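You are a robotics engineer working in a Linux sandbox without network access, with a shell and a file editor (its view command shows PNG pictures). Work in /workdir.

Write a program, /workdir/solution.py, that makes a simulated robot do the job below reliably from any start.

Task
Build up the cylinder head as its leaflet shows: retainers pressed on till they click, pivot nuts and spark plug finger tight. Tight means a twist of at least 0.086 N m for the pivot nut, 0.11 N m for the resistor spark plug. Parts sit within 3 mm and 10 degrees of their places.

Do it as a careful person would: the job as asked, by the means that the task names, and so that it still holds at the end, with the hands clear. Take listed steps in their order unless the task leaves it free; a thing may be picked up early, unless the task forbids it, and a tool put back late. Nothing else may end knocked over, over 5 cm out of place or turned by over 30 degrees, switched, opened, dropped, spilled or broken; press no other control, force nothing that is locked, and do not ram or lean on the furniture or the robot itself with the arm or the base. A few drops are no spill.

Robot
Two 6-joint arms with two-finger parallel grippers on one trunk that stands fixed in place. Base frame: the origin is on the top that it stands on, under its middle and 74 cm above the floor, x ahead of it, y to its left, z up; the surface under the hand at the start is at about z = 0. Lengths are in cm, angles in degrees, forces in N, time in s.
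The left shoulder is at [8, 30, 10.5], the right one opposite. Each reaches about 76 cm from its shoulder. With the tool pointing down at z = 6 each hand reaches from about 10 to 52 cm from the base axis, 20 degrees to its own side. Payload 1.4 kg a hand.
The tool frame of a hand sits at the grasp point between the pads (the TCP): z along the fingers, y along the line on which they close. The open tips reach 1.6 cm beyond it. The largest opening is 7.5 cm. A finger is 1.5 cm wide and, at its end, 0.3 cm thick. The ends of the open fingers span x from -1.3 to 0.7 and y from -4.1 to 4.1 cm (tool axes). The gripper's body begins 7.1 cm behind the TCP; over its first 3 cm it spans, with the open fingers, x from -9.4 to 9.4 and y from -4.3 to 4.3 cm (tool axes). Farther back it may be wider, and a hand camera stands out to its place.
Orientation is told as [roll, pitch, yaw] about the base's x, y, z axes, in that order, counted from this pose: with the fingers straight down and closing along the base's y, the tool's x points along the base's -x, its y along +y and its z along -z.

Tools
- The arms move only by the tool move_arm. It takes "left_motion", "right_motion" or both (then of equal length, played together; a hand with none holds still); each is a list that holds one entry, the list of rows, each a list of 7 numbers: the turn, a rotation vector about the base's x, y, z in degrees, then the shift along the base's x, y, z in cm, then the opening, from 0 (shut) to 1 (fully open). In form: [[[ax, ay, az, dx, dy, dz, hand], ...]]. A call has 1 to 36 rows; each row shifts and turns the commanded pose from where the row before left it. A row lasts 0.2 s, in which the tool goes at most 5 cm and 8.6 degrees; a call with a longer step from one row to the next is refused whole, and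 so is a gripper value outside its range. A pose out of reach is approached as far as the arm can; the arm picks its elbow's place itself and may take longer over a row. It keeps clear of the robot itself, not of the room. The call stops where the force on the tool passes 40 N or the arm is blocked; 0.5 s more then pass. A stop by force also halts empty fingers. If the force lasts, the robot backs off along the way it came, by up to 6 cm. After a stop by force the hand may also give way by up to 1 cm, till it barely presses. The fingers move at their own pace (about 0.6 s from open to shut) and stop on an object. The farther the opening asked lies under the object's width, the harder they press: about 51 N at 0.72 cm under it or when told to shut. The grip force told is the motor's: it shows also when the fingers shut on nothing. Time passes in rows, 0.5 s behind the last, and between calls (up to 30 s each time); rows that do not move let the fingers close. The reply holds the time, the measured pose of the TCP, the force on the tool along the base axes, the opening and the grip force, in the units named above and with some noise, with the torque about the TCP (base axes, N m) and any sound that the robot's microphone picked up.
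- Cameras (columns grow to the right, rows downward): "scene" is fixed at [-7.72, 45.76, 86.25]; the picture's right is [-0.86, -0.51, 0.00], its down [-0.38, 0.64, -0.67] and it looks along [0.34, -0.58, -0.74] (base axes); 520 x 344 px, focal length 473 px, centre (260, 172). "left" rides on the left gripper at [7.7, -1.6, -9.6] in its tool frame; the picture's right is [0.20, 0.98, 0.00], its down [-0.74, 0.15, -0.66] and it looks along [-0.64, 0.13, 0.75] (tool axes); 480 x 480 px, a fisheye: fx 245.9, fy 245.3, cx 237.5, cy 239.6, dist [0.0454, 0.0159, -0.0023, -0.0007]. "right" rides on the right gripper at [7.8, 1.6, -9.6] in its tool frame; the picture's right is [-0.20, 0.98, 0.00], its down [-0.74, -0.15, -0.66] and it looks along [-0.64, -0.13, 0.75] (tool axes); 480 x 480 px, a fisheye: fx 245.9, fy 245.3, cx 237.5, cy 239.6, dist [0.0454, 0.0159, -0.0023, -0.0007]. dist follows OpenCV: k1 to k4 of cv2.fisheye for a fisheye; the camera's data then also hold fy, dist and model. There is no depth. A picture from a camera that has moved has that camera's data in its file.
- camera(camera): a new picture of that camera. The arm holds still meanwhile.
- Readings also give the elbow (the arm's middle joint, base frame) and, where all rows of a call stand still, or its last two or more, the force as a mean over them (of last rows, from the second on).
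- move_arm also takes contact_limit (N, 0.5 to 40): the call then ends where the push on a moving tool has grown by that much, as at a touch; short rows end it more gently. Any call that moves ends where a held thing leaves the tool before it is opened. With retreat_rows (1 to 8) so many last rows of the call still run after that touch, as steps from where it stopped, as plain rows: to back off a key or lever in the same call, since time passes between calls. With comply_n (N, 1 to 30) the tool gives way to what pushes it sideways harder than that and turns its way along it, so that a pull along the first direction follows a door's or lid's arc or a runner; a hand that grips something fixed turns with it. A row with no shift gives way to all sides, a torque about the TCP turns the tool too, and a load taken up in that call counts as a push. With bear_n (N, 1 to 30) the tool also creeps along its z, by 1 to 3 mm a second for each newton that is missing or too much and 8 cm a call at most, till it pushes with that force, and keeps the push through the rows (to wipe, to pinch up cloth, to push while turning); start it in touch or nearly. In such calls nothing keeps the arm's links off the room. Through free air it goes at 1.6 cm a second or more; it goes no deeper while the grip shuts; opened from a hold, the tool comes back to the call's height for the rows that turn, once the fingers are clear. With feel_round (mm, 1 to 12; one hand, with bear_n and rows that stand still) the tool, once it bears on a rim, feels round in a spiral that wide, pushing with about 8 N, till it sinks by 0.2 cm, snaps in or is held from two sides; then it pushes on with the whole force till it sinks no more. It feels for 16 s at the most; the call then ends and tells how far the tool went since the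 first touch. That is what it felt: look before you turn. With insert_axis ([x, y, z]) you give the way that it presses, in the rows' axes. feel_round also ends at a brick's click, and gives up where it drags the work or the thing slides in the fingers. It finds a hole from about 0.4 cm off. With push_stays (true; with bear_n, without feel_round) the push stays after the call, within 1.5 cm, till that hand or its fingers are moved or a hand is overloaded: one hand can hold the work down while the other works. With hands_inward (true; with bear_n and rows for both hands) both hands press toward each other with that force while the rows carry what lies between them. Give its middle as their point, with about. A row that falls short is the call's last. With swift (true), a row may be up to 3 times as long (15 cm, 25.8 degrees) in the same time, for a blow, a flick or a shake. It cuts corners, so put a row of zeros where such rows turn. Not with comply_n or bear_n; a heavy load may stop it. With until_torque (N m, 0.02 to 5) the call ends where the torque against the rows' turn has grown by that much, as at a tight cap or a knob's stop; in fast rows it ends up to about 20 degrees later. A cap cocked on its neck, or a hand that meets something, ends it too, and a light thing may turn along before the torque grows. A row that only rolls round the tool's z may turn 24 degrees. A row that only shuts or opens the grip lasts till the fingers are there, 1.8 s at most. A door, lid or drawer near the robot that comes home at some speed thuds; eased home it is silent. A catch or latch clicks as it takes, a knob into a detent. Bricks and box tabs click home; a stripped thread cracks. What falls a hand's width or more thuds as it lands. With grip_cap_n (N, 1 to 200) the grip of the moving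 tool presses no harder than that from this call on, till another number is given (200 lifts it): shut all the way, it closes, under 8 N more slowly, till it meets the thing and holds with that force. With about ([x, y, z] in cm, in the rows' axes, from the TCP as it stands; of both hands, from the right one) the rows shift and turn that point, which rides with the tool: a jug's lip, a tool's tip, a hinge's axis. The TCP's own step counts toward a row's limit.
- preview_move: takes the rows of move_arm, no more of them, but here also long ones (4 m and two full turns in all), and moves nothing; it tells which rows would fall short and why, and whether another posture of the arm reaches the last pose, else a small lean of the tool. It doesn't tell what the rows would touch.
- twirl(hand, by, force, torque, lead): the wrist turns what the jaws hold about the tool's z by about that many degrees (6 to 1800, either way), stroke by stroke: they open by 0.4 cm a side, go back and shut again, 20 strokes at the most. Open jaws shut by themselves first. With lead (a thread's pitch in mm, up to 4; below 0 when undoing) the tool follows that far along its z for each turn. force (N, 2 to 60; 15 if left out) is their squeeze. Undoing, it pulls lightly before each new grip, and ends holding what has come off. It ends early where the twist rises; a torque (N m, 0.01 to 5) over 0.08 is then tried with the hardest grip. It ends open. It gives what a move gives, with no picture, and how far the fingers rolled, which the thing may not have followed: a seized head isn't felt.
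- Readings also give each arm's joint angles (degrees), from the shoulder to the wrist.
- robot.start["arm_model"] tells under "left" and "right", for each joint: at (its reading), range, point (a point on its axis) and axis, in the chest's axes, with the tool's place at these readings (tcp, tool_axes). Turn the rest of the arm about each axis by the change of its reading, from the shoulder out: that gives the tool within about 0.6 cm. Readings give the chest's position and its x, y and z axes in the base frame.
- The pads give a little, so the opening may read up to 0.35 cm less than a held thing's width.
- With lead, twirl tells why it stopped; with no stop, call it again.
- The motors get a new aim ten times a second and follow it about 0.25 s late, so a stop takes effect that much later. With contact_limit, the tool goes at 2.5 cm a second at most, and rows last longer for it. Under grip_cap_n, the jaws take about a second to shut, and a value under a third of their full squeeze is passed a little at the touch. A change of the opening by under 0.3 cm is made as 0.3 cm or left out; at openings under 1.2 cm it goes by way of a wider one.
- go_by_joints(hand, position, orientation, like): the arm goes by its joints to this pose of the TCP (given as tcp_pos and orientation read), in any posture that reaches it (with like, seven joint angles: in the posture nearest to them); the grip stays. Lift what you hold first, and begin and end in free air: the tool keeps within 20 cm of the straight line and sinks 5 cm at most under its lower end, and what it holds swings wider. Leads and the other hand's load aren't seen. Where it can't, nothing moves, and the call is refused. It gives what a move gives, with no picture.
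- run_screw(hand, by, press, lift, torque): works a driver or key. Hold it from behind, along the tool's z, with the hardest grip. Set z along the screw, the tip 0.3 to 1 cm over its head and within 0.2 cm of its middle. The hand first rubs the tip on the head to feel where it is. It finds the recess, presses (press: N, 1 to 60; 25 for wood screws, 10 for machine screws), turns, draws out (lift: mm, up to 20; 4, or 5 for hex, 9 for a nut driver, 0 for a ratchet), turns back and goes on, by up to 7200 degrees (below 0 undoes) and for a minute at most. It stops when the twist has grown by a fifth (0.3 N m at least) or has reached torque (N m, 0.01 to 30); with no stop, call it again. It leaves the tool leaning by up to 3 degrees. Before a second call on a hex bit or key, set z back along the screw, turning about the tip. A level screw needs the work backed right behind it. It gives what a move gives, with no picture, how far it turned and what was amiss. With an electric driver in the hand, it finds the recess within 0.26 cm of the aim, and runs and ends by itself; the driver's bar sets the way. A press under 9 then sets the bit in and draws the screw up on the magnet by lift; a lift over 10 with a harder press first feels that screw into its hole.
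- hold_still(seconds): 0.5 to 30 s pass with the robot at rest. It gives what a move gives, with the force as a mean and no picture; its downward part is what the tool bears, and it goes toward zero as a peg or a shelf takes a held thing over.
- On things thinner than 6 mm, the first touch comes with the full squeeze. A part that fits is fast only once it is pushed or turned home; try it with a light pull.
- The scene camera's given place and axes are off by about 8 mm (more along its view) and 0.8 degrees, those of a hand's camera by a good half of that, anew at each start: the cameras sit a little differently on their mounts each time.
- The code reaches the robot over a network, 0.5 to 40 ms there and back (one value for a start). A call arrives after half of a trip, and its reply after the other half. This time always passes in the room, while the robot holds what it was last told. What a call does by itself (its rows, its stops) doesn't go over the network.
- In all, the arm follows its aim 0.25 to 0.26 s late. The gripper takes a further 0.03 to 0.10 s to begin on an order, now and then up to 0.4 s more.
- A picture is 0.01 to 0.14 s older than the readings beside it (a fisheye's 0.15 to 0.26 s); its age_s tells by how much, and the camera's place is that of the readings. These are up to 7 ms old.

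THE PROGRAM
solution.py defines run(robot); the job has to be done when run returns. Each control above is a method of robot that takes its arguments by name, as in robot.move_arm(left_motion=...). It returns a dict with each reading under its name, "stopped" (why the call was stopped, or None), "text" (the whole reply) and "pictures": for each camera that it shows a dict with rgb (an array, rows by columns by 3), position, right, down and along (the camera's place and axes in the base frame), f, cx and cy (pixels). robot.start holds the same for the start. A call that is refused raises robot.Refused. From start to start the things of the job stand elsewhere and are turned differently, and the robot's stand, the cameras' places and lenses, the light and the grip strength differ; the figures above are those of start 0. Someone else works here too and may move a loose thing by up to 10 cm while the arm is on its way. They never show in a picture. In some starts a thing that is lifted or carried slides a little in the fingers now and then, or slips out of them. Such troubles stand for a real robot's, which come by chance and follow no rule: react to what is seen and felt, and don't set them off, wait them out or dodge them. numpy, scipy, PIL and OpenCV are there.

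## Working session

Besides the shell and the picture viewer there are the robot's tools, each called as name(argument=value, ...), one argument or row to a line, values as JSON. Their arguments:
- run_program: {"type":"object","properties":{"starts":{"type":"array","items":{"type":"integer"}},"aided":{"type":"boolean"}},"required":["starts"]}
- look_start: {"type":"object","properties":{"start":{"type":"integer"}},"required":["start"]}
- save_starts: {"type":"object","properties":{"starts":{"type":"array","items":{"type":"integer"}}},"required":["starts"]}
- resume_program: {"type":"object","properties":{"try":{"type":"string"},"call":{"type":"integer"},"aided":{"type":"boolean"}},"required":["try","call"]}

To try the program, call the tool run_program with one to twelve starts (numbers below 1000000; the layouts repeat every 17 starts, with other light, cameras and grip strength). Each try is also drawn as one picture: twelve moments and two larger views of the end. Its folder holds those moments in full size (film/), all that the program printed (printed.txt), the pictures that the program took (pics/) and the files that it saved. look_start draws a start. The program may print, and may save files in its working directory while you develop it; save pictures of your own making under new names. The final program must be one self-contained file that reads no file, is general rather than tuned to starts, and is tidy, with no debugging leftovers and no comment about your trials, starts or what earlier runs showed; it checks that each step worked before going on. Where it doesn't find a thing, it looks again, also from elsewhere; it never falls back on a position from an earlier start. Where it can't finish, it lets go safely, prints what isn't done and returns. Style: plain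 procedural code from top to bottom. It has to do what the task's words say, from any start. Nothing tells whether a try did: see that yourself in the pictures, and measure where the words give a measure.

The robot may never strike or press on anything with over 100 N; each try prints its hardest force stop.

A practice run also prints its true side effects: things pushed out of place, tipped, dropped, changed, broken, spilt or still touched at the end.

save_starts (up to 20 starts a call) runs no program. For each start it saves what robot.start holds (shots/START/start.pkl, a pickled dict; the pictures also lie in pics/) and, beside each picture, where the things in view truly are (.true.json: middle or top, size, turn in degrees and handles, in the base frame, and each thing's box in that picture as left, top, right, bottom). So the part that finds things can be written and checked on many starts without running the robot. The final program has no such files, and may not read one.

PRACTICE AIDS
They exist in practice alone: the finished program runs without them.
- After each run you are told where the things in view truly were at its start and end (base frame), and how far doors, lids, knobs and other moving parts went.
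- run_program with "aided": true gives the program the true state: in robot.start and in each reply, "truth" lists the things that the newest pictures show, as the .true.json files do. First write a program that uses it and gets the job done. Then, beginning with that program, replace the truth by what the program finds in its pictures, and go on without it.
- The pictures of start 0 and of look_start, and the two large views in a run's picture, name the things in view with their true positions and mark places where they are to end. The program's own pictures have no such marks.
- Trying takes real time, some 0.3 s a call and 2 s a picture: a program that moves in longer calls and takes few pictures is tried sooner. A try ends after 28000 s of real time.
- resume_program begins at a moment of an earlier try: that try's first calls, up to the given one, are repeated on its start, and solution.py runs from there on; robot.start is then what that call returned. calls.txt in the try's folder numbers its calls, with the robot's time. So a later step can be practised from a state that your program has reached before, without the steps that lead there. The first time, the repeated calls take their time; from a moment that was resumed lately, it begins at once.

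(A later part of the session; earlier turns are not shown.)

```bash
cd /workdir; cat src/g_handle.py src/f_plan.py
```

```text
# ---------------------------------------------------------------- taking parts from the table

def holds(hand):
    thing = ARM[hand]["held"]
    return thing is not None and width_now(hand) > 0.5 * thing["width"]


def slid_to(thing, in_hand):
    """The nearest pose in the hand to which a part gets by sliding along the pads and swinging between them."""
    slid = to_step(at(z=-1) @ in_hand @ inv(at(z=-1) @ thing["gripped"])) * [1, 0, 1, 0, 1, 0]
    return at(z=1) @ from_step(slid) @ at(z=-1) @ thing["gripped"]


def slides_seen(views, thing, form):
    """The poses in the hand to which the views suggest that a part has slid and swung, the likeliest first."""
    back, found = inv(ARM[views[0][0]["hand"]]["mount"]), []
    slides = np.mgrid[-1.5:1.51:0.1, 0:1, -1.5:1.51:0.1].reshape(3, -1).T
    if len(views) == 1:
        slides = slides[abs(slides @ unit(inv(back)[:3, 3])) < 0.2]
    for swing in range(-36, 37, 6 if thing["kind"] == "rod" else 12):
        start, scores = at(z=1) @ ry(swing) @ at(z=-1) @ thing["gripped"], -0.05 * norm(slides, axis=1) - 0.002 * abs(swing)
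        for number, (view, link, screens) in enumerate(views):
            edge = edge_points(view, form, link @ back @ start, [] if number else screens, 2)
            if len(edge["pixels"]) >= 8:
                scores = scores + shift_scores(view, edge, slides @ start[:3, :3] @ edge_slopes(view, link @ back @ start, edge)[:, :3].T)
        for _ in range(3):
            found.append((scores.max(), at(*slides[scores.argmax()]) @ start))
            scores[norm(slides - slides[scores.argmax()], axis=1) < 0.35] = -1
    return [pose for _, pose in sorted(found, key=lambda result: -result[0])]


def see_in_hand(view, others=()):
    """Corrects the pose of the held part in the hand. Gives how much the views speak for it."""
    mount, thing = ARM[view["hand"]]["mount"], ARM[view["hand"]]["held"]
    form, screens, rest = thing.get("detail", thing["shape"]), screens_in(view, [thing]), thing["gripped"]
    views, blind, found = [(view, np.eye(4), screens), *others], not others and thing["kind"] == "rod", []
    trust = trust_in(at(z=-1) @ rest, 0.15, 0.06, 0.15 if others else 0.03, 0.7, 0.3 if blind else 2.5, 0.7)
    for start, prior in [(thing["in_hand"], rest)] + [(start, start) for start in slides_seen(views, thing, form)[:0 if blind else 10]]:
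        pose = mount @ fit(view, form, inv(mount) @ start, trust, screens, (2, 1, 0.6), inv(mount) @ prior, 1.5, others)[0]
        moved = to_step(at(z=-1) @ pose @ inv(at(z=-1) @ rest))
        doubt = min(0.03 * norm(moved[:3]) + 0.006 * norm(moved[3:]), 0.2) + 0.03 * (prior is not rest)
        found.append((evidence(views, form, inv(mount) @ pose) - doubt, pose))
    merit, pose = max(found, key=lambda result: result[0])
    if merit > -0.2 * len(views):
        thing["in_hand"], moved = pose, to_step(inv(rest) @ pose)
        if moved @ trust @ moved > 12 and not blind:
            thing["gripped"] = slid_to(thing, pose)
    return merit


def see_on_table(view, thing, reach):
    """Corrects the pose of a part that rests on the table or in the stand. False if it isn't there."""
    if "hole" in thing:
        return see_in_stand(view, thing, reach) > 0.45
    camera, form, screens = camera_of(view), thing["shape"], screens_in(view, [thing])
    trust = trust_on_table(thing["kind"], thing["pose"])
    pose, score, _ = search(view, form, [inv(camera) @ thing["pose"]], trust, screens, reach, gap=1.5)
    if thing["kind"] == "spring":
        fits = [(*search(view, coil, [pose], trust, screens, 10, (1.5, 1, 0.6), 2), coil) for coil in map(coil_shape, range(0, 360, 30))]
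        pose, coil_score, _, thing["detail"] = max(fits, key=lambda result: result[1])
        score = max(score, coil_score)
    metal = metal_in(colours_on_table(view, [thing])[1], PARTS[thing["kind"]]["brass"])
    there = score > 0.4 and metal[silhouette(view, form, pose)].mean() > 0.3
    if there:
        thing["pose"] = camera @ pose
    return there


def feel_table(hand, thing):
    """Touches the table beside a part, and corrects the part's pose along the line of sight by the height found."""
    corners, level = hand_shape(round(width_now(hand), 1))["corners"], thing.get("level", 0)
    depth = carry(tool_now(hand), corners)[:, 2].min() - level + 0.8
    sight = middle_of(thing) - (tool_now(hand) @ ARM[hand]["mount"])[:3, 3]
    lower(hand, depth)
    table = carry(tool_now(hand), corners)[:, 2].min()
    if abs(table) < 0.7:
        thing.update(pose=at(*sight * (table - level) / sight[2]) @ thing["pose"], level=table)
        lower(hand, -depth)
    return abs(table) < 0.7


def reach_for(hand, thing, grasp):
    """Brings the open fingers round a part. False if it isn't where it was thought or they don't get down beside it."""
    planned = thing["pose"] @ grasp["reaching"]
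    for reach in (25, 8, 5):
        if not see_on_table(look(hand), thing, reach):
            thing["missed"] = True
            return False
        tool = thing["pose"] @ grasp["reaching"]
        moved = to_step(inv(planned) @ tool)
        if norm(moved[:3]) > 2 or norm(moved[3:]) > 12:
            return False
        if reach == 25:
            slide(hand, at(z=2.3) @ tool)
        else:
            settle(hand, at(z=2.3) @ tool, tolerance=0.025 * reach, tries=4)
        if reach == 8 and "hole" not in thing and not feel_table(hand, thing):
            return False
    for most in (3, 0.6):
        if (tool_now(hand) - tool)[2, 3] > 0.12:
            lower(hand, min((tool_now(hand) - tool)[2, 3], most))
    if grasp["low"]:
        lower(hand, 0.6)
    return norm((inv(tool_now(hand)) @ tool)[:3, 3] * [1, 1, 1.4]) < 0.55


def pick(hand, thing, grasp):
    """Takes a part with a grasp and lifts it. False if the fingers don't get hold of it."""
    arm, opening, lift = ARM[hand], opening_for(grasp["width"]), LIFT + ("hole" in thing)
    park(other_than(hand))
    if not travel(hand, at(z=LIFT) @ thing["pose"] @ grasp["reaching"], opening):
        return False
    if reach_for(hand, thing, grasp):
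        set_grip(hand, 0, 4, grip_cap_n=PARTS[thing["kind"]]["force"])
        if abs(width_now(hand) + 0.12 - grasp["width"]) < 0.35:
            offset = (inv(tool_now(hand)) @ thing["pose"] - inv(grasp["reaching"]))[:3, 3]
            gripped = at(*offset * [1, 0, 1]) @ inv(grasp["holding"])
            thing.update(in_hand=gripped, gripped=gripped, width=grasp["width"], level=0)
            thing.pop("hole", None)
            thing.setdefault("merit", 2)
            arm["held"] = thing
            rise(hand, lift)
            return True
        set_grip(hand, opening, 2)
    rise(hand, max(0, (at(z=LIFT) @ thing["pose"] @ grasp["reaching"] - tool_now(hand))[2, 3]))
    return False


def let_go(hand, height):
    """Opens the fingers and lifts them away."""
    thing = ARM[hand]["held"]
    set_grip(hand, opening_for(thing["width"]), 2)
    ARM[hand]["held"] = None
    rise(hand, height)


def set_down(hand, pose):
    """Lets the held part go at a pose on the table or just over it. False if the hand doesn't get there with it."""
    thing = ARM[hand]["held"]
    park(other_than(hand))
    if not travel(hand, at(z=LIFT) @ pose @ inv(thing["in_hand"])) or not holds(hand):
        return False
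    slide(hand, at(z=-0.5) @ pose @ inv(thing["in_hand"]), 0.5)
    fall = carry(pose, thing["shape"]["corners"])[:, 2].min()
    thing["pose"] = at(*(place_of(thing) - pose)[:2, 3]) @ pose
    let_go(hand, LIFT)
    if fall > 0.3 or askew(thing["kind"], pose) > 4 or not see_on_table(look(hand), thing, 15):
        lose(thing, middle_of(thing), fallen=True)
    return True


def lose(thing, place, fallen=False):
    """Takes a part off the list, to be sought round a place; one that has fallen may lie in any way."""
    forget(thing)
    JOB["fallen"] |= {thing["kind"]} if fallen else set()
    JOB["lost"].append(([thing["kind"]], place))


def empty_hand(hand):
    """Lays down what a hand still holds, or notes that it has lost it."""
    thing = ARM[hand]["held"]
    if holds(hand):
        poses, costs = releases(thing["kind"], thing["in_hand"], thing["width"])
        poses, room = open_places(thing)[:, None] @ poses, room_for(hand, drops=())
        costs = costs + strain(hand, poses @ inv(thing["in_hand"]), (0, LIFT)) + 0.005 * np.arange(len(poses))[:, None]
        poses = poses.reshape(-1, 4, 4)[np.argsort(costs, axis=None)[:min(np.isfinite(costs).sum(), 150)]]
        roomy = [pose for pose in poses if crowding(hand, pose @ inv(thing["in_hand"]), (0, LIFT), room, opening_for(thing["width"])) == 0]
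        for pose in roomy[:6]:
            if not holds(hand) or set_down(hand, pose):
                break
    if ARM[hand]["held"] and not holds(hand):
        ARM[hand]["held"] = None
        lose(thing, tool_now(hand)[:3, 3], fallen=True)
        set_grip(hand, opening_for(thing["width"]), 8)


def make_room(thing):
    """Lays a part that can't be fitted from where it is in the open, or else the nearest loose one. False if none can be taken."""
    for other in sorted(loose_things(), key=lambda other: norm(middle_of(other) - middle_of(thing))):
        hand, grasp = choose_clearing(other) if norm(middle_of(other) - middle_of(thing)) < 12 else (None, None)
        if hand:
            if not pick(hand, other, grasp):
                shun(hand, other["pose"] @ grasp["reaching"])
            empty_hand(hand)
            return True
    return False


def fetch(kind, place):
    """Gets a part of a kind into a hand that can fit it at a place. Gives that hand, or None."""
    for _ in range(16):
        for hand in HANDS:
            if ARM[hand]["held"]:
                return hand if ARM[hand]["held"]["kind"] == kind else None
        for thing in [thing for thing in THINGS if thing.get("missed")]:
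            lose(thing, middle_of(thing), fallen=kind == "rod")
        while JOB["lost"]:
            survey(*JOB["lost"].pop())
        spare = [thing for thing in things_of(kind) if "on_head" not in thing]
        if not spare:
            JOB["fallen"].add(kind)
            survey([kind], head_pose()[:3, 3])
            spare = [thing for thing in things_of(kind) if "on_head" not in thing]
        if not spare:
            return None
        plans = [(*choose_move(thing, place), thing, thing["pose"]) for thing in spare]
        for thing in [thing for thing in spare if "length" in PARTS[kind] and abs(thing["pose"][2, 2]) < 0.5]:
            thing["pose"] = thing["pose"] @ at(z=PARTS[kind]["length"]) @ rx(180)
            plans.append((*choose_move(thing, place), thing, thing["pose"]))
        _, hand, grasp, pose, thing, thing["pose"] = min(plans, key=lambda plan: plan[0])
        if hand is None:
            if not make_room(thing):
                return None
        elif not pick(hand, thing, grasp):
            shun(hand, thing["pose"] @ grasp["reaching"])
        elif pose is None and holds(hand):
            return hand
        else:
            if holds(hand) and not set_down(hand, pose):
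                shun(hand, pose @ grasp["holding"])
            empty_hand(hand)
    return None


# ---------------------------------------------------------------- choosing hand, grasp and way

LIFT = 3.5


def opening_for(width):
    return min(width + 1.2, FULL_OPENING)


def pads_point(lean, depth, height):
    """The point of the pads, in the tool's frame, that is to meet a point at a height over the table."""
    point, corner = np.array([0, 0, depth]), np.array([0.6 if lean > 0 else -0.6, 0, 1.46])
    return corner + (point - corner) * min(1, (height - 0.01) / (downward(0, lean)[2, :3] @ (point - corner)))


@lru_cache(None)
def grasps_of(kind):
    """The ways to take a part: the tool's pose in the part's frame as it holds it, and as it reaches for it.

    A hand that reaches askew turns the part as the fingers close.
    """
    part, grasps = PARTS[kind], []
    for rest, (number, (point, axes, width, depth)) in product(part["rests"] + [at()] * (kind == "rod"), enumerate(part["grips"])):
        point, level = carry(rest, [point])[0], [axis for axis in axes @ rest[:3, :3].T if abs(axis[2]) < 0.1]
        turns = [np.degrees(np.arctan2(axis[1], axis[0])) + side for axis in level for side in (-90, 90)]
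        skews = list(product((0, -10, 10), (0, -15, 15) if width < 2.3 else (0,))) if len(turns) == 2 and width > 1 else [(0, 0)]
        for turn, lean, (tilt, twist) in product(turns, range(-40, 46, 5), skews):
            holding, reaching = (inv(rest) @ at(*point) @ rz(turn) @ skew @ downward(0, lean) @ at(*-pads_point(lean, depth, point[2]))
                                 for skew in (at(), rz(twist) @ rx(tilt)))
            if distances_to(hand_shape(opening_for(width)), carry(inv(reaching), SHAPES[kind]["dots"])).min() > 0:
                grasps.append(dict(holding=holding, reaching=reaching, width=width, fits=number == tilt == twist == 0,
                                   skew=0.2 * (abs(tilt) + abs(twist)), low=point[2] < 0.5))
    return grasps


def shun(hand, tool):
    """Notes a pose of the tool at which something failed, so that the next plan is another."""
    ARM[hand]["shunned"].append(np.nan_to_num(joints_for(hand, tool), nan=999))


def strain(hand, tools, rises):
    """What it costs to work at these poses of the tool and so high above them; infinite where out of reach."""
    postures = np.array([joints_for(hand, at(z=height) @ tools) for height in rises])
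    room, lean = leeway(hand, postures).min(axis=0), np.degrees(np.arccos(-tools[..., 2, 2].clip(-1, 1)))
    camera_below = (-tools[..., 2, :3] @ MOUNT[hand][:3, 3]).clip(0)
    near_mast = (14 - norm((tools @ inv(ARM[hand]["tip"]))[..., :2, 3], axis=-1)).clip(0, 5)
    failures = sum(np.exp(-(norm(postures[0] - joints, axis=-1) / 25) ** 2) for joints in ARM[hand]["shunned"])
    costs = 4 / np.maximum(room, 2.5) + (lean / 40) ** 2 + 0.6 * camera_below + 0.7 * near_mast + 1.5 * failures
    return np.where(room > 2.5, costs, np.inf)


def crowding(hand, tool, rises, room, width):
    """What it costs to go straight down to a pose of the tool; infinite where the room is in the way."""
    gap = min(gap_at(hand, joints, room, width, False) for joints in joints_for(hand, at(z=np.linspace(0, max(rises), 4)) @ tool))
    return np.inf if gap < 0.05 else 1.5 * max(1 / (gap + 0.1) - 1.2, 0)


def open_places(thing, count=14):
    """Places on open parts of the table, spread out before the robot, each with every turn."""
    spots = np.array([(x, y) for x in range(14, 48, 2) for y in range(-42, 43, 2)])
    dots = np.concatenate([carry(place_of(other), other["shape"]["dots"]) for other in things_but([thing])])
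    gaps = cKDTree(dots[:, :2]).query(spots)[0] - max(thing["shape"]["radius"] - 4, 0)
    reach = np.min([norm(spots - ARM[hand]["base"], axis=1) for hand in HANDS], axis=0)
    merit, poses = np.where((gaps > 5) & (reach > 17), np.minimum(gaps, 11) - 0.15 * abs(reach - 28), -np.inf), []
    for _ in range(count):
        if merit.max() > -np.inf:
            spot = spots[merit.argmax()]
            merit[norm(spots - spot, axis=1) < 7] = -np.inf
            poses += list(at(*spot) @ rz(ROUND[::2]))
    return np.array(poses).reshape(-1, 4, 4)


def centred(kind, poses):
    """The same poses of a part, with its middle over the origin."""
    middles = carry(poses, [SHAPES[kind]["middle"]])[..., 0, :]
    return at(-middles[..., 0], -middles[..., 1]) @ poses


def headroom(tools, width):
    """By how much the hand may sink from these poses: the fingers to the table, all else to a little over it."""
    corners = np.r_[hand_shape(round(opening_for(width), 1))["corners"], CAMERA_BOX["corners"]]
    return (tools[..., 2, :3] @ corners.T + tools[..., 2, 3:] - 0.8 * (corners[:, 2] < -3)).min(axis=-1)


def above_table(tools, widths):
    """Whether the hand is level enough and clear of the table at each of these poses."""
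    tilts = abs(tools[..., 2, 1])
    clear = (tilts < 0.2) & (tools[..., 2, 2] < -0.6)
    for width in set(widths):
        chosen = clear & (widths == width)
        clear[chosen] = headroom(tools[chosen], width) > -0.01 - 2 * tilts[chosen].clip(0, 0.1)
    return clear


def seats_at(kind, place):
    return at(*place, PARTS[kind]["seat"]) @ rz(PARTS[kind]["turns"])


def taking_costs(thing):
    """What each grasp of a part, where it is, costs each hand, but for what is in the way."""
    grasps = grasps_of(thing["kind"])
    tools, widths, skews = (np.array([grasp[key] for grasp in grasps]) for key in ("reaching", "width", "skew"))
    tools = thing["pose"] @ tools
    return np.where(above_table(tools, widths), [strain(hand, tools, (0, LIFT + 1)) + skews for hand in HANDS], np.inf)


def choose_move(thing, place):
    """The first of the fewest and easiest moves that bring a part to its place on the head.

    Gives the cost of all moves, the hand, the grasp and where to set the part down (None: on the head).
    """
    kind, part, first = thing["kind"], PARTS[thing["kind"]], taking_costs(thing)
    seats, entry = head_pose() @ seats_at(kind, place), part["gates"][0] - part["seat"] + 0.6
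    poses = np.r_[thing["pose"][None], seats, open_places(thing) @ centred(kind, part["rests"][0])]
    on_head = np.isin(np.arange(len(poses)), 1 + np.arange(len(seats)))
    useful = np.isfinite(first).any(axis=0) | [grasp["fits"] for grasp in grasps_of(kind)]
    grasps = [grasp for grasp, wanted in zip(grasps_of(kind), useful) if wanted]
    holding, widths, fits, skews = (np.array([grasp[key] for grasp in grasps]) for key in ("holding", "width", "fits", "skew"))
    usable, heights = {False: above_table(poses[-1] @ holding, widths), True: fits}, {False: (0, LIFT + 1), True: (0, entry, entry + 1.5)}
    costs = np.full((len(poses), 2, len(grasps)), np.inf)
    for (side, hand), (node, goal) in product(enumerate(HANDS), enumerate(on_head)):
        costs[node, side, usable[goal]] = strain(hand, poses[node] @ holding[usable[goal]], heights[goal]) + skews[usable[goal]]
    costs[0] = first[:, useful]
    costs, checked = (costs + 0.3 * ~fits).reshape(len(poses), -1), set()
    rooms = [room_for(hand, [thing], drops=()) for hand in HANDS]
    while True:
        ahead, steps = np.where(on_head, 0, np.inf), []
        for _ in range(4):
            arrive = costs + ahead[:, None]
            leave = costs + arrive.min(axis=0) + 4
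            steps.append((leave.argmin(axis=1), arrive.argmin(axis=0)))
            ahead = np.where(on_head, 0, leave.min(axis=1))
        if ahead[0] == np.inf:
            return np.inf, None, None, None
        node, route = 0, []
        for grasp_from, node_with in steps[::-1]:
            if not on_head[node]:
                route += [(node, grasp_from[node]), (node_with[grasp_from[node]], grasp_from[node])]
                node = route[-1][0]
        if checked.issuperset(route):
            node, number = route[1]
            return ahead[0], HANDS[number // len(grasps)], grasps[number % len(grasps)], None if on_head[node] else poses[node]
        for node, number in set(route) - checked:
            side, grasp = divmod(number, len(grasps))
            tool = poses[node] @ grasps[grasp]["holding" if node else "reaching"]
            costs[node, number] += crowding(HANDS[side], tool, heights[on_head[node]], rooms[side], opening_for(widths[grasp]))
            checked.add((node, number))


def askew(kind, poses):
    """How far these poses of a part are tilted from its usual rest."""
    return np.degrees(abs(np.arccos(poses[..., 2, 2].clip(-1, 1)) - np.arccos(PARTS[kind]["rests"][0][2, 2])))


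def releases(kind, in_hand, width):
    """The lowest poses in which a held part can be let go over the origin, for each lean of the tool, and their costs."""
    poses = centred(kind, downward(0, np.arange(-55, 71, 5)) @ in_hand)
    poses = at(z=-carry(poses, SHAPES[kind]["corners"])[..., 2].min(axis=-1)) @ poses
    falls = (-headroom(poses @ inv(in_hand), width)).clip(0)
    return at(z=falls) @ poses, np.where(falls < 3.2, askew(kind, poses) / 4 + falls, np.inf)


def choose_clearing(thing):
    """The hand and the grasp with which a part is best taken, to be laid down in its usual rest. Both None if there is none."""
    grasps, costs = grasps_of(thing["kind"]), taking_costs(thing)
    for number in np.flatnonzero(np.isfinite(costs).any(axis=0)):
        costs[:, number] += releases(thing["kind"], inv(grasps[number]["holding"]), grasps[number]["width"])[1].min()
    rooms, best = [room_for(hand, [thing], drops=()) for hand in HANDS], (np.inf, None, None)
    for side, number in zip(*np.unravel_index(np.argsort(costs, axis=None), costs.shape)):
        if costs[side, number] < best[0]:
            tool, opening = thing["pose"] @ grasps[number]["reaching"], opening_for(grasps[number]["width"])
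            cost = costs[side, number] + crowding(HANDS[side], tool, (0, LIFT + 1), rooms[side], opening)
            if cost < best[0]:
                best = cost, HANDS[side], grasps[number]
    return best[1:]
```

```bash
cd /workdir; cat src/b_shapes.py; cat dv.py; cat t_odd.sh lg.sh
```

```text
# ---------------------------------------------------------------- shapes

UNSEEN, ANY, DARK, GREY, STEEL, BRASS, PALE = range(7)
DECK = 8.42
STUD_TOP = 13.94
SIDES = (-2.1, 2.1)
VALVE_X, ROD_X, PLUG_X = -2.5, 2.0, -7.2
ROD_LENGTH = 11.5
PITCH = 0.125
ROD_HOLES = (-2.2, 2.2)
MOUNT = {
    "left": from_axes([7.8, -1.6, -9.65], [[0.203, 0.979, 0], [-0.738, 0.153, -0.657], [-0.643, 0.133, 0.754]]),
    "right": from_axes([7.8, 1.6, -9.65], [[-0.203, 0.979, 0], [-0.738, -0.153, -0.657], [-0.643, -0.133, 0.754]]),
}


def ring(radius, z, x=0.0, y=0.0, corners=20):
    angle = np.arange(corners) * 2 * np.pi / corners
    return np.c_[x + radius * np.cos(angle), y + radius * np.sin(angle), np.full(corners, z)]


def drum(radius, low, high, x=0.0, y=0.0, corners=20):
    return np.r_[ring(radius, low, x, y, corners), ring(radius, high, x, y, corners)]


def block(x0, x1, y0, y1, z0, z1):
    return np.array([[x, y, z] for x in (x0, x1) for y in (y0, y1) for z in (z0, z1)], float)


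def rounded(x0, x1, half, radius, z):
    centres = [(x1 - radius, half - radius), (x0 + radius, half - radius),
               (x0 + radius, radius - half), (x1 - radius, radius - half)]
    return np.concatenate([np.roll(ring(radius, z, x, y, 24), -6 * k, axis=0)[:7] for k, (x, y) in enumerate(centres)])


def shape(solids, loops=()):
    """Convex solids (corners, look of the outline, look of the creases) and flat loops (corners, look)."""
    ends, normals, looks, owners, planes = [], [], [], [], []
    for owner, (corners, outline, crease) in enumerate(solids):
        hull = ConvexHull(corners)
        for i, neighbours in enumerate(hull.neighbors):
            for k, j in enumerate(neighbours):
                bend = hull.equations[i, :3] @ hull.equations[j, :3]
                if j > i and bend < 0.99999:
                    ends.append(corners[np.delete(hull.simplices[i], k)])
                    normals.append(hull.equations[[i, j], :3])
                    looks.append([outline, crease if bend < 0.75 else UNSEEN])
                    owners.append(owner)
        planes.append(hull.equations[np.unique(hull.equations.round(5), axis=0, return_index=True)[1]])
    for corners, look in loops:
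        normal = unit(np.cross(corners[1] - corners[0], corners[len(corners) // 2] - corners[0]))
        for pair in zip(corners, np.roll(corners, -1, axis=0)):
            ends.append(pair)
            normals.append([normal, normal])
            looks.append([UNSEEN, look])
            owners.append(-1)
    dots = np.concatenate([np.linspace(a, b, int(norm(b - a) / 0.5) + 2) for a, b in ends])
    middle = (dots.min(axis=0) + dots.max(axis=0)) / 2
    return dict(ends=np.array(ends), normals=np.array(normals), looks=np.array(looks), owners=np.array(owners),
                planes=np.concatenate(planes), firsts=np.cumsum([0] + [len(p) for p in planes[:-1]]),
                outlines=np.array([solid[1] for solid in solids]), corners=np.concatenate([s[0] for s in solids]),
                dots=thinned(dots, 0.45),
                splits=np.cumsum([len(solid[0]) for solid in solids[:-1]], dtype=int),
                middle=middle, radius=norm(dots - middle, axis=1).max())


def distances_to(form, points):
    """About how far each point is outside a shape; below zero inside it."""
    depths = points @ form["planes"][:, :3].T + form["planes"][:, 3]
    return np.maximum.reduceat(depths, form["firsts"], axis=1).min(axis=1)


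def head_shape():
    """Origin on the table between the studs, x toward the holes for the push rods."""
    top = rounded(-8.8, 4.4, 5.5, 1.4, DECK)
    solids = [(np.r_[top, top - [0, 0, 0.25]], UNSEEN, UNSEEN),
              (np.r_[rounded(-8.7, 4.3, 5.4, 1.4, DECK - 0.1), rounded(-8.7, 4.3, 5.4, 1.4, 2.4)], UNSEEN, UNSEEN),
              (block(-9.15, 5.1, -6.55, 6.55, 0, 1), GREY, UNSEEN)]
    loops = [(top, GREY), (ring(0.71, DECK, PLUG_X), DARK), (ring(1.3, DECK, PLUG_X, corners=28), ANY),
             (rounded(-4.19, 3.46, 4.18, 1, DECK + 0.45), ANY), (rounded(-4.61, 3.88, 4.6, 1.42, DECK + 0.45), ANY)]
    for y in SIDES:
        solids += [(drum(0.58, DECK, 12.29, 0, y), DARK, UNSEEN), (drum(0.415, 12.29, STUD_TOP, 0, y), DARK, UNSEEN),
                   (drum(0.745, DECK, 9.09, VALVE_X, y), ANY, UNSEEN), (drum(0.3, DECK, 10.5, VALVE_X, y), ANY, UNSEEN),
                   (drum(0.26, 10.5, 12.31, VALVE_X, y), ANY, UNSEEN)]
        loops.append((ring(0.418, DECK, ROD_X, y), DARK))
    return shape(solids, loops)


def guide_shape():
    """Origin between the holes for the studs, x toward the channel."""
    solids = [(block(-0.96, 0.965, -3.31, 3.31, 0, 0.21), BRASS, UNSEEN),
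              (block(0.965, 3.035, -3.31, 3.31, 1.36, 1.61), BRASS, ANY),
              (block(0.965, 1.165, -3.31, 3.31, 0, 1.36), BRASS, UNSEEN),
              (block(2.835, 3.035, -3.31, 3.31, 0, 1.36), BRASS, UNSEEN)]
    return shape(solids, [(ring(0.64, 0.21, 0, y), ANY) for y in SIDES] + [(ring(0.376, 1.61, ROD_X, y), DARK) for y in SIDES])


def rocker_shape():
    """Origin under the hole, x toward the dome for the push rod."""
    half = np.r_[ring(0.88, 0, ROD_X, corners=16)[:5], [[-1.2, 0.92, 0], [-3.06, 0.62, 0]]]
    plate = np.r_[half, half * [1, -1, 1]]
    wall = np.array([[x, y, z] for y in (0.78, 0.9)
                     for x, z in ((-1.09, 0.76), (-1.09, 1.38), (-0.72, 1.69), (0.76, 1.69), (2.01, 1.07), (2.01, 0.76))])
    lug = block(-2.95, -1.92, 0.38, 0.62, 0, 0.49)
    solids = [np.r_[plate + [0, 0, 0.49], plate + [0, 0, 0.76]], wall, wall * [1, -1, 1], lug, lug * [1, -1, 1],
              np.r_[ring(0.57, 0.76, ROD_X), ring(0.43, 1.04, ROD_X), ring(0.17, 1.19, ROD_X)], drum(0.66, 0.1, 0.49, ROD_X)]
    pad = block(-3.03, -2.03, -0.45, 0.45, 0.79, 0.79)[[0, 4, 6, 2]]
    return shape([(corners, STEEL, UNSEEN) for corners in solids], [(ring(0.43, 0.76), DARK), (pad, ANY)])


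def rod_shape():
    end = np.r_[ring(0.1, 0.02, corners=12), ring(0.23, 0.1, corners=12), ring(0.3, 0.3, corners=12)]
    return shape([(np.r_[end, [0, 0, ROD_LENGTH] - end], ANY, UNSEEN)])


@lru_cache(None)
def coil_shape(phase):
    """The gleam along a spring's wire: six turns, of which the outer ones are closed."""
    turn = np.arange(0, 2161, 30)
    height = np.interp(turn, [0, 260, 400, 1760, 1900, 2160], [0.11, 0.23, 0.4, 2.6, 2.77, 2.89])
    cuts = carry(rz(turn + phase) @ at(1.03, 0, height) @ rx(90), ring(0.09, 0, corners=6))
    form = shape([(np.r_[first, last], PALE, UNSEEN) for first, last in zip(cuts, cuts[1:])])
    lengthwise = norm(form["ends"][:, 0] - form["ends"][:, 1], axis=1) > 0.3
    return dict(form, **{key: form[key][lengthwise] for key in ("ends", "normals", "looks", "owners")})


def leaflet_shape():
    """An easel of card; x points away from the reader."""
    corners = np.array([[x, y, z] for y in (-21.15, 21.15) for x, z in ((-9.62, 0.08), (5.2, 26.45), (9.6, 0))])
    form = shape([(corners, UNSEEN, UNSEEN)], [(corners[[0, 1, 4, 3]], GREY)])
    front = np.linspace(np.linspace(corners[0], corners[1], 20), np.linspace(corners[3], corners[4], 20), 29)
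    return dict(form, dots=np.r_[form["dots"], front.reshape(-1, 3)])


SHAPES = {
    "head": head_shape(),
    "leaflet": leaflet_shape(),
    "shoulder": shape([(block(-3.6, 3.6, -10, 10, 0, 0.8), UNSEEN, UNSEEN), (drum(5.2, 0, 14), UNSEEN, UNSEEN),
                       (drum(7.4, 8, 16), UNSEEN, UNSEEN)]),
    "mast": shape([(drum(radius, low, high), UNSEEN, UNSEEN)
                   for radius, low, high in ((5.4, 0, 3.5), (3.2, 0, 8), (5.2, 8, 50))]),
    "link": shape([(block(-4.5, 4.5, -4.5, 4.5, -4, 30), UNSEEN, UNSEEN)]),
    "stand": shape([(block(-1.6, 1.6, -8.4, 4.05, 0, 2.6), ANY, ANY), (block(-1.58, 1.58, -9.55, 5.2, 0, 0.1), ANY, UNSEEN)],
                   [(ring(0.37, 2.6, 0, y), DARK) for y in ROD_HOLES] + [(ring(0.7, 2.6, 0, -6.6), DARK)]),
    "guide": guide_shape(),
    "rocker": rocker_shape(),
    "rod": rod_shape(),
    "spring": shape([(drum(1.08, 0.03, 2.97), GREY, UNSEEN)]),
    "retainer": shape([(np.r_[drum(1.09, 0.54, 0.84), drum(1.03, 0.48, 0.9)], BRASS, UNSEEN), (drum(0.68, 0, 0.5), BRASS, UNSEEN)],
                      [(ring(0.35, 0.9), ANY)]),
    "nut": shape([(carry(rz(30), drum(0.866, 1.16, 2.36, corners=6)), BRASS, ANY),
                  (np.r_[ring(0.57, 0), drum(0.665, 0.3, 1.16)], BRASS, UNSEEN)],
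                 [(ring(0.425, 0)[::-1], DARK), (ring(0.425, 2.36), DARK)]),
    "plug": shape([(drum(0.69, 0, 1.19), DARK, UNSEEN), (drum(1.015, 1.19, 1.95), ANY, UNSEEN),
                   (drum(1.03, 1.95, 3.05), UNSEEN, UNSEEN), (np.r_[ring(0.65, 3.05), ring(0.59, 6.38)], PALE, UNSEEN),
                   (drum(0.23, 6.38, 7.3), ANY, UNSEEN)]),
}


@lru_cache(128)
def hand_shape(width):
    """The gripper in the tool's frame at an opening, with its camera."""
    def section(z, front, back, inner, outer, outer_back):
        return np.array([[front, inner, z], [front, outer, z], [back, inner, z], [back, outer_back, z]])

    tip, middle = section(1.455, 0.603, -0.575, 0.008, 0.289, 0.289), section(-0.943, 0.561, -2.654, 0.069, 0.707, 0.5)
    root = section(-5.1, 0.632, -6.469, 0.36, 2.339, 1.5)
    finger = [(np.r_[tip, middle], DARK), (np.r_[middle, root], DARK), (block(-6, 0.9, 0.1, 2.6, -7.4, -4.8), UNSEEN)]
    solids = [((corners + [0, width / 2, 0]) * [1, side, 1], look, UNSEEN) for side in (1, -1) for corners, look in finger]
    return shape(solids + [(block(-9.4, 0.6, -4.6, 4.6, -10, -6.6), UNSEEN, UNSEEN),
                           (drum(2.833, -17, -9.8, -4.4, corners=40), DARK, UNSEEN)])


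# ---------------------------------------------------------------- the parts and their places

ROUND = np.arange(0, 360, 15)
X_AXIS, Y_AXIS, Z_AXIS = np.eye(3)[:, None]
RADIAL = ring(1, 0, corners=24)[:12]

# rests: how a part lies on the table, and how else it may lie after a fall. grips: where the pads meet it, the lines
# on which they may close, the width and how far the pads' point lies beyond the tool's; the first grip is the one to
# fit it with. gates: the heights at which it may catch on its way down. seat: the height at which it is let go.
# shows: the share of its edges by which it is known to be there. twist: the torque at which it counts as tight.
PARTS = {
    "guide": dict(name="push rod guide", brass=True, places=[(0, 0)], turns=[0], force=35,
                  rests=[at(), at(z=1.61) @ rx(180), at(z=3.035) @ ry(90), at(z=3.31) @ rx(90), at(z=3.31) @ rx(-90)],
                  grips=[((1.9, 0, 1), Y_AXIS, 6.62, 0.9)] + [((2, y, 1.1), X_AXIS, 2.1, 0.9) for y in (-2.2, 0, 2.2)],
                  gates=(13.95, 12.35, 9.05), seat=8.45, shows=0.5),
    "spring": dict(name="valve spring", brass=False, places=[(VALVE_X, y) for y in SIDES], turns=ROUND, force=20,
                   rests=[at(), at(z=1.1) @ ry(90)], grips=[((0, 0, 2.1), RADIAL, 2.1, 0.9)],
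                   gates=(12.3, 9.1), seat=8.45, shows=0.42, length=3),
    "retainer": dict(name="spring retainer", brass=True, places=[(VALVE_X, y) for y in SIDES], turns=ROUND, force=35,
                     rests=[at(), at(z=0.9) @ rx(180)], grips=[((0, 0, 0.7), RADIAL, 2.2, 1.15)],
                     gates=(12.3, 11.8), seat=11.2, shows=0.5),
    "rod": dict(name="push rod", brass=False, places=[(ROD_X, y) for y in SIDES], turns=ROUND, force=35,
                rests=[at(z=0.3) @ ry(90)], grips=[((0, 0, 10.6), RADIAL, 0.6, 0.9), ((0, 0, 6.5), Y_AXIS, 0.6, 0.9)],
                gates=(10.05, 8.42, 4.6), seat=3.8, shows=0.55, length=ROD_LENGTH),
    "rocker": dict(name="rocker arm", brass=False, places=[(0, y) for y in SIDES], turns=[0], force=35,
                   rests=[at(), at(z=1.69) @ rx(180), at(z=0.91) @ rx(90), at(z=0.91) @ rx(-90)],
                   grips=[((0.2, 0, 1.1), Y_AXIS, 1.94, 0.9), ((1.7, 0, 0.75), Y_AXIS, 1.8, 0.9),
                          ((-1.5, 0, 0.7), Y_AXIS, 1.8, 0.9), ((-0.1, 0, 0.7), X_AXIS, 5.95, 0.9)],
                   gates=(13.8, 12.75), seat=12.1, shows=0.5),
    "nut": dict(name="pivot nut", brass=True, places=[(0, y) for y in SIDES], turns=ROUND, force=35,
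                rests=[at(z=0.75) @ ry(90), at(), at(z=2.36) @ rx(180)],
                grips=[((0, 0, 1.75), RADIAL, 1.73, 1.15), ((0, 0, 1.18), Z_AXIS, 2.36, 1.15)],
                gates=(14.0,), seat=13.5, shows=0.5, hexagon=1.85, tight=12.8, twist=0.14),
    "plug": dict(name="spark plug", brass=False, places=[(PLUG_X, 0)], turns=ROUND, force=35,
                 rests=[at(z=0.97) @ ry(90)], grips=[((0, 0, 2.5), Y_AXIS, 2.17, 1.0), ((0, 0, 4.4), Y_AXIS, 1.3, 1.0)],
                 gates=(8.42,), seat=7.8, shows=0.38, hexagon=2.6, tight=7.3, twist=0.18),
}
"""development harness: traces core.run"""
import sys,pickle,time,copy,os,json,traceback
sys.path.insert(0,'/workdir')
import numpy as np, core
from core import *
np.set_printoptions(precision=2,suppress=True,linewidth=200)
NAMES={'push rod guide':'guide','valve spring':'spring','push rod':'rod','rocker arm':'rocker','spring retainer':'retainer','pivot nut':'nut','resistor spark plug':'plug','cylinder head leaflet':'leaflet'}
LOG=dict(views=[],calls=0,truth=None,stack=[],replies=[],infit=0)
def say(*a): print(f"[{LOG['calls']}]"+' '*len(LOG['stack']),*a)
class Spy:
    def __init__(s,robot,start=None): s.robot=robot; s.start=start or robot.start; s.Refused=robot.Refused; LOG['truth']=robot.start.get('truth')
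    def __getattr__(s,n):
        def f(**k):
            try: r=getattr(s.robot,n)(**k)
            except s.Refused as e: say('REFUSED',n,e); raise
            LOG['calls']+=1
            if r.get('truth'): LOG['truth']=r['truth']
            LOG['replies'].append((LOG['calls'],n,'/'.join(LOG['stack']),{a:b for a,b in r.items() if a not in('pictures','truth','arm_model')},{h:ARM[h].get('command') for h in ARM}))
            if n!='camera':
                odd=[l for l in r['text'].split('\n') if l and not l.startswith(('left_','right_','chest','time_s','left joints','right joints','stops so','hardest press'))]
                if odd: say('!',n,'/'.join(LOG['stack']),odd)
            return r
        return f
_view_of=core.view_of
def view_of2(hand,picture):
    v=_view_of(hand,picture)
    if 'view_from' not in LOG['stack']:
        v.update(tag='/'.join(LOG['stack'][-2:]),call=LOG['calls'],truth=LOG['truth'],state=JOB['state'].copy(),mount=ARM[hand].get('mount'),fits=[],
             things=[{k:x for k,x in t.items() if k!='shape'} for t in THINGS],heads={h:ARM[h].get('head') for h in ARM},held={h:next((i for i,t in enumerate(THINGS) if t is ARM[h]['held']),None) for h in ARM},
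             reply={a:b for a,b in JOB['reply'].items() if a.startswith(HANDS)}); LOG['views'].append(v)
        for old in LOG['views'][:-8]:
            if 'rgb' in old and 'keep' in LOG: old.pop('rgb'); old.pop('image')
    return v
core.view_of=view_of2
def kind_of(form): return next((k for k,s in SHAPES.items() if s is form),'coil' if len(form['firsts'])>60 else 'hand')
def wrap_fit(name):
    f=getattr(core,name)
    def g(view,form,*a,**k):
        LOG['infit']+=1
        try: r=f(view,form,*a,**k)
        finally: LOG['infit']-=1
        if not LOG['infit'] and 'fits' in view:
            if 'see_in_hand' not in LOG['stack']: view['fits'].append((kind_of(form),r[0],r[1])); LOG['score_'+('head' if form is SHAPES['head'] else 'part')]=r[1]
        return r
    setattr(core,name,g)
wrap_fit('fit'); wrap_fit('search')
def short(x):
    if isinstance(x,dict): return x.get('kind') or x.get('hand') or '{}'
    if isinstance(x,np.ndarray): return str(x[:3,3]) if x.shape==(4,4) else str(x) if x.size<7 else f'<{x.shape}>'
    if isinstance(x,(float,np.floating)): return f'{x:.2f}'
    if isinstance(x,(tuple,list)): return '('+','.join(map(short,x))+')' if len(x)<6 else f'<{len(x)}>'
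    return str(x)
def trace(name,after=None,enter=False):
    if not hasattr(core,name): return
    f=getattr(core,name)
    def g(*a,**k):
        if enter: say(name,*map(short,a),'...')
        LOG['stack'].append(name); t=time.process_time()
        try: r=f(*a,**k)
        finally: LOG['stack'].pop()
        t=time.process_time()-t
        x=after(r,*a) if after else ''
        if x is not None: say(name,*([] if enter else map(short,a)),'->',short(r),x,f'({t:.0f}s)' if t>2 else '')
        return r
    setattr(core,name,g)
quiet=lambda *a:None
def status(h):
    r=JOB['reply']; return f"F {r[h+'_force']} w {r[h+'_grip_width']}"
def tr(kind,near=None):
    T=[t for t in LOG['truth'] or [] if NAMES.get(t['name'])==kind]
    if near is not None and T: T=[min(T,key=lambda t:norm(np.array(t['centre'])-near))]
    return ' '.join(f"T{t['centre']} y{t['yaw']} t{t['tilt']} z{t['foot_top_z']}" for t in T)
def trt(thing): return tr(thing['kind'],middle_of(thing))
def listing(*a): return '\n'+'\n'.join(f"      {t['kind']} {middle_of(t)} {t.get('merit',0):.2f} {trt(t)}" for t in loose_things())
def descr_move(r,thing,place):
    if r[1] is None: return ''
    g=r[2]; z=(thing['pose']@g['reaching'])[:3,2]
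    return f"at {middle_of(thing)} lean {np.degrees(np.arccos(-z[2])):.0f} skew {g['skew']} w {g['width']}"
def loc(r,h,*a):
    t=ARM[h]['held']; return f"tilt {r[:2,2]*57.3} s {LOG.get('score_head',0):.2f} {LOG.get('score_part',0):.2f} ih {to_step(at(z=-1)@t['in_hand']@inv(at(z=-1)@t['taken']))[[0,1,2,4]]} {status(h)} {trt(t)}"
for n in ('view_from','align','settle','wiggle','reach_for','next_view','let_go','park','calibrate_arm','look_out','scan'): trace(n,quiet)
def in_hand(r,view,others=()):
    a=ARM[view['hand']]; pose=inv(a['mount'])@a['held']['in_hand']; LOG['score_part']=r
    for v,link,_ in [(view,np.eye(4),0),*others]: v['fits'].append((a['held']['kind'],link@pose,r))
trace('see_in_hand',in_hand)
trace('travel',lambda r,*a:None if r else 'NO WAY')
trace('see_head',lambda r,*a:None if r else f"score {LOG['score_head']:.2f}")
trace('see_on_table',lambda r,v,t,*a:f"{max(f[2] for f in v['fits'][-12:] if f[0]!='stand'):.2f} {middle_of(t)}"+('' if r else ' '+trt(t)))
trace('find_head',lambda r:f"{JOB['state'][36:]} {[t['pose'][:2,3] for t in things_of('leaflet')]} {tr('leaflet')}")
trace('find_stand',lambda r,*a:f"{[t['pose'][:2,3] for t in things_of('rod')]} {tr('rod')}")
trace('see_seated',lambda r,h,t,*a:trt(t)); trace('rise',lambda *a:None)
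trace('survey',listing); trace('choose_move',descr_move); trace('locate',loc)
trace('pick',lambda r,h,t,*a:(t.update(taken=t.get('gripped')) or '')+status(h)+' '+trt(t)); trace('feel_table',lambda r,h,*a:f"{carry(tool_now(h),hand_shape(round(width_now(h),1))['corners'])[:,2].min():.2f}")
for n in ('set_down','empty_hand','make_room','watch','press','choose_turn','tighten','insert','pass_gates','seated','choose_clearing','screw'): trace(n)
def ckpt(name):
    J={k:v for k,v in JOB.items() if k not in('robot','reply')}
    pickle.dump((J,ARM,THINGS,LOG['calls'],{k:v for k,v in JOB['robot'].start.items()}),open(f'ck{name}.pkl','wb'))
STEPS=[(kind,place) for kind,part in PARTS.items() for place in part['places']]
_fit_part=core.fit_part
def fit_part2(kind,place,*a):
    n=STEPS.index((kind,place)); ckpt(n); LOG.setdefault('keep',LOG['calls']); print(f"=== step {n} {kind} {place} call {LOG['calls']} t {JOB['reply']['time_s']} cpu {time.process_time():.0f}")
    if n>=LOG.get('stop',99): raise StopIteration
    return _fit_part(kind,place,*a)
core.fit_part=fit_part2
def save():
    pickle.dump(dict(pics=[{k:x for k,x in v.items() if k not in('image','rgb')} for v in LOG['views']],arm={h:{k:x for k,x in ARM[h].items() if k!='held'} for h in ARM},state=JOB.get('state'),replies=LOG['replies']),open('data.pkl','wb'))
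def guarded(f):
    out=sys.stdout; sys.stdout=open('log.txt','w',buffering=1)
    try: f()
    except StopIteration: pass
    except Exception: print(traceback.format_exc())
    finally: save(); print('END calls',LOG['calls'],'pics',len(LOG['views']),'t',JOB['reply']['time_s'],'cpu',round(time.process_time())); sys.stdout=out; print(*[l for l in open('log.txt') if l.startswith(('Not done','END','FAILED'))],sep='')
def run(robot): guarded(lambda:core.run(Spy(robot)))
def restore(robot,run,n):
    J,A,T,c,start=pickle.load(open(f'/workdir/runs/{run}/ck{n}.pkl','rb')); JOB.update(J,robot=Spy(robot,start),reply=robot.start); ARM.update(A); THINGS[:]=T; LOG['calls']=c
    for t in THINGS: t['shape']=SHAPES[t['kind']]
    for h in ARM: ARM[h].setdefault('shunned',[])
def resume(robot,run,n,stop=99):
    restore(robot,run,n); LOG['stop']=stop
    def go():
        for s in STEPS[n:]:
            if not core.fit_part(*s): print('FAILED',s); break
        for h in HANDS: core.empty_hand(h); core.park(h)
    guarded(go)
def true_part(t):
    k=NAMES[t['name']]; x,y,z=t['centre']; yaw=t['yaw']
    if k=='guide': return at(x,y)@rz(yaw+90)@at(-1)
    if k=='rocker': return at(x,y)@rz(yaw+90)@at(.2)
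    if k=='nut': return at(x,y,.75)@rz(yaw-90)@ry(90)@at(z=-1.15)
    if k=='plug': return at(x,y,.97)@rz(yaw-90)@ry(90)@at(z=-3.65)
    if k=='rod': return at(x,y,.4)
    if k=='leaflet': return at(x,y)@rz(yaw+90)
    return at(x,y)
class Fake:
    def __init__(s,start): s.start=start
def offline(start):
    """set up the state from a saved start, with a perfect calibration"""
    d=pickle.load(open(f'/workdir/shots/{start}/start.pkl','rb'))
    T=json.load(open(f'/workdir/shots/{start}/pics/000_scene.true.json'))['things']
    JOB.update(reply=d,robot=Fake(d),state=np.zeros(39),floor=3,lost=[],fallen=set(),random=np.random.default_rng(0)); THINGS.clear(); add_thing('mast',pose=at())
    for h in HANDS: learn_arm(h,d); ARM[h]['mount']=MOUNT[h]; add_thing('shoulder',pose=at(*ARM[h]['base']))
    rods=np.mean([t['centre'] for t in T if t['name']=='push rod'],axis=0)
    JOB['state'][36:38]=rods[:2]-[4.1,-17.9]
    add_thing('head',on_head=at()); add_thing('stand',pose=at(*rods[:2]))
    for t in T:
        k=NAMES[t['name']]; add_thing(k,pose=true_part(t),**({} if k=='leaflet' else dict(hole=0) if k=='rod' else dict(merit=2)))
def load(run):
    JOB.setdefault('fallen',set())
    D=pickle.load(open(f'/workdir/runs/{run}/data.pkl','rb')); ARM.update(D['arm']); JOB['state']=D['state']
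    for h in ARM: ARM[h]['held']=None
    files=sorted((f for f in os.listdir(f'/workdir/runs/{run}/pics') if f.endswith('png') and not f.startswith('000')),key=lambda f:int(f.split('_')[0]))
    for p,f in zip([p for p in D['pics'] if p['call']][::-1],files[::-1]): p['file']=f
    return D
def enter(run,v):
    """the state in which a view was taken"""
    v['rgb']=cv2.imread(f"/workdir/runs/{run}/pics/{v['file']}")[:,:,::-1].copy(); v['image']=v['rgb'].astype(np.float32)
    JOB.update(state=v['state'].copy(),reply=v['reply']); THINGS[:]=[dict(t,shape=SHAPES[t['kind']]) for t in v['things']]
    for h in ARM: ARM[h]['head']=v['heads'].get(h); ARM[h]['held']=None if v['held'].get(h) is None else THINGS[v['held'][h]]
    return v
#!/bin/bash
for f in runs/$1/log.txt; do echo "# $f"; awk '/^===/{s=$3" "$4} /-> False|out of reach|REFUSED|thud|left the tool|passed its|blocked|Error|survey \(/{ if ($0 !~ /see_head|travel .* 7.50|screw.*stopped/) print s" "$0}' $f | sed -E 's/ +/ /g; s/hand out of reach, approached as far as the arm can: row [0-9]+ //; s/; the commanded pose is now the measured one//' | cut -c1-${2:-120}; done
#!/bin/bash
# lg.sh RUN from to
awk -v a=$2 -v b=$3 '{n=substr($1,2)+0} /^\[/ && n>=a && n<=b' runs/$1/log.txt | sed -E 's/ +/ /g; s/locate (left|right) (True|False) -> //; s/F \[[^]]*\] //; s/; the commanded pose is now the measured one//' | cut -c1-${4:-150}
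```

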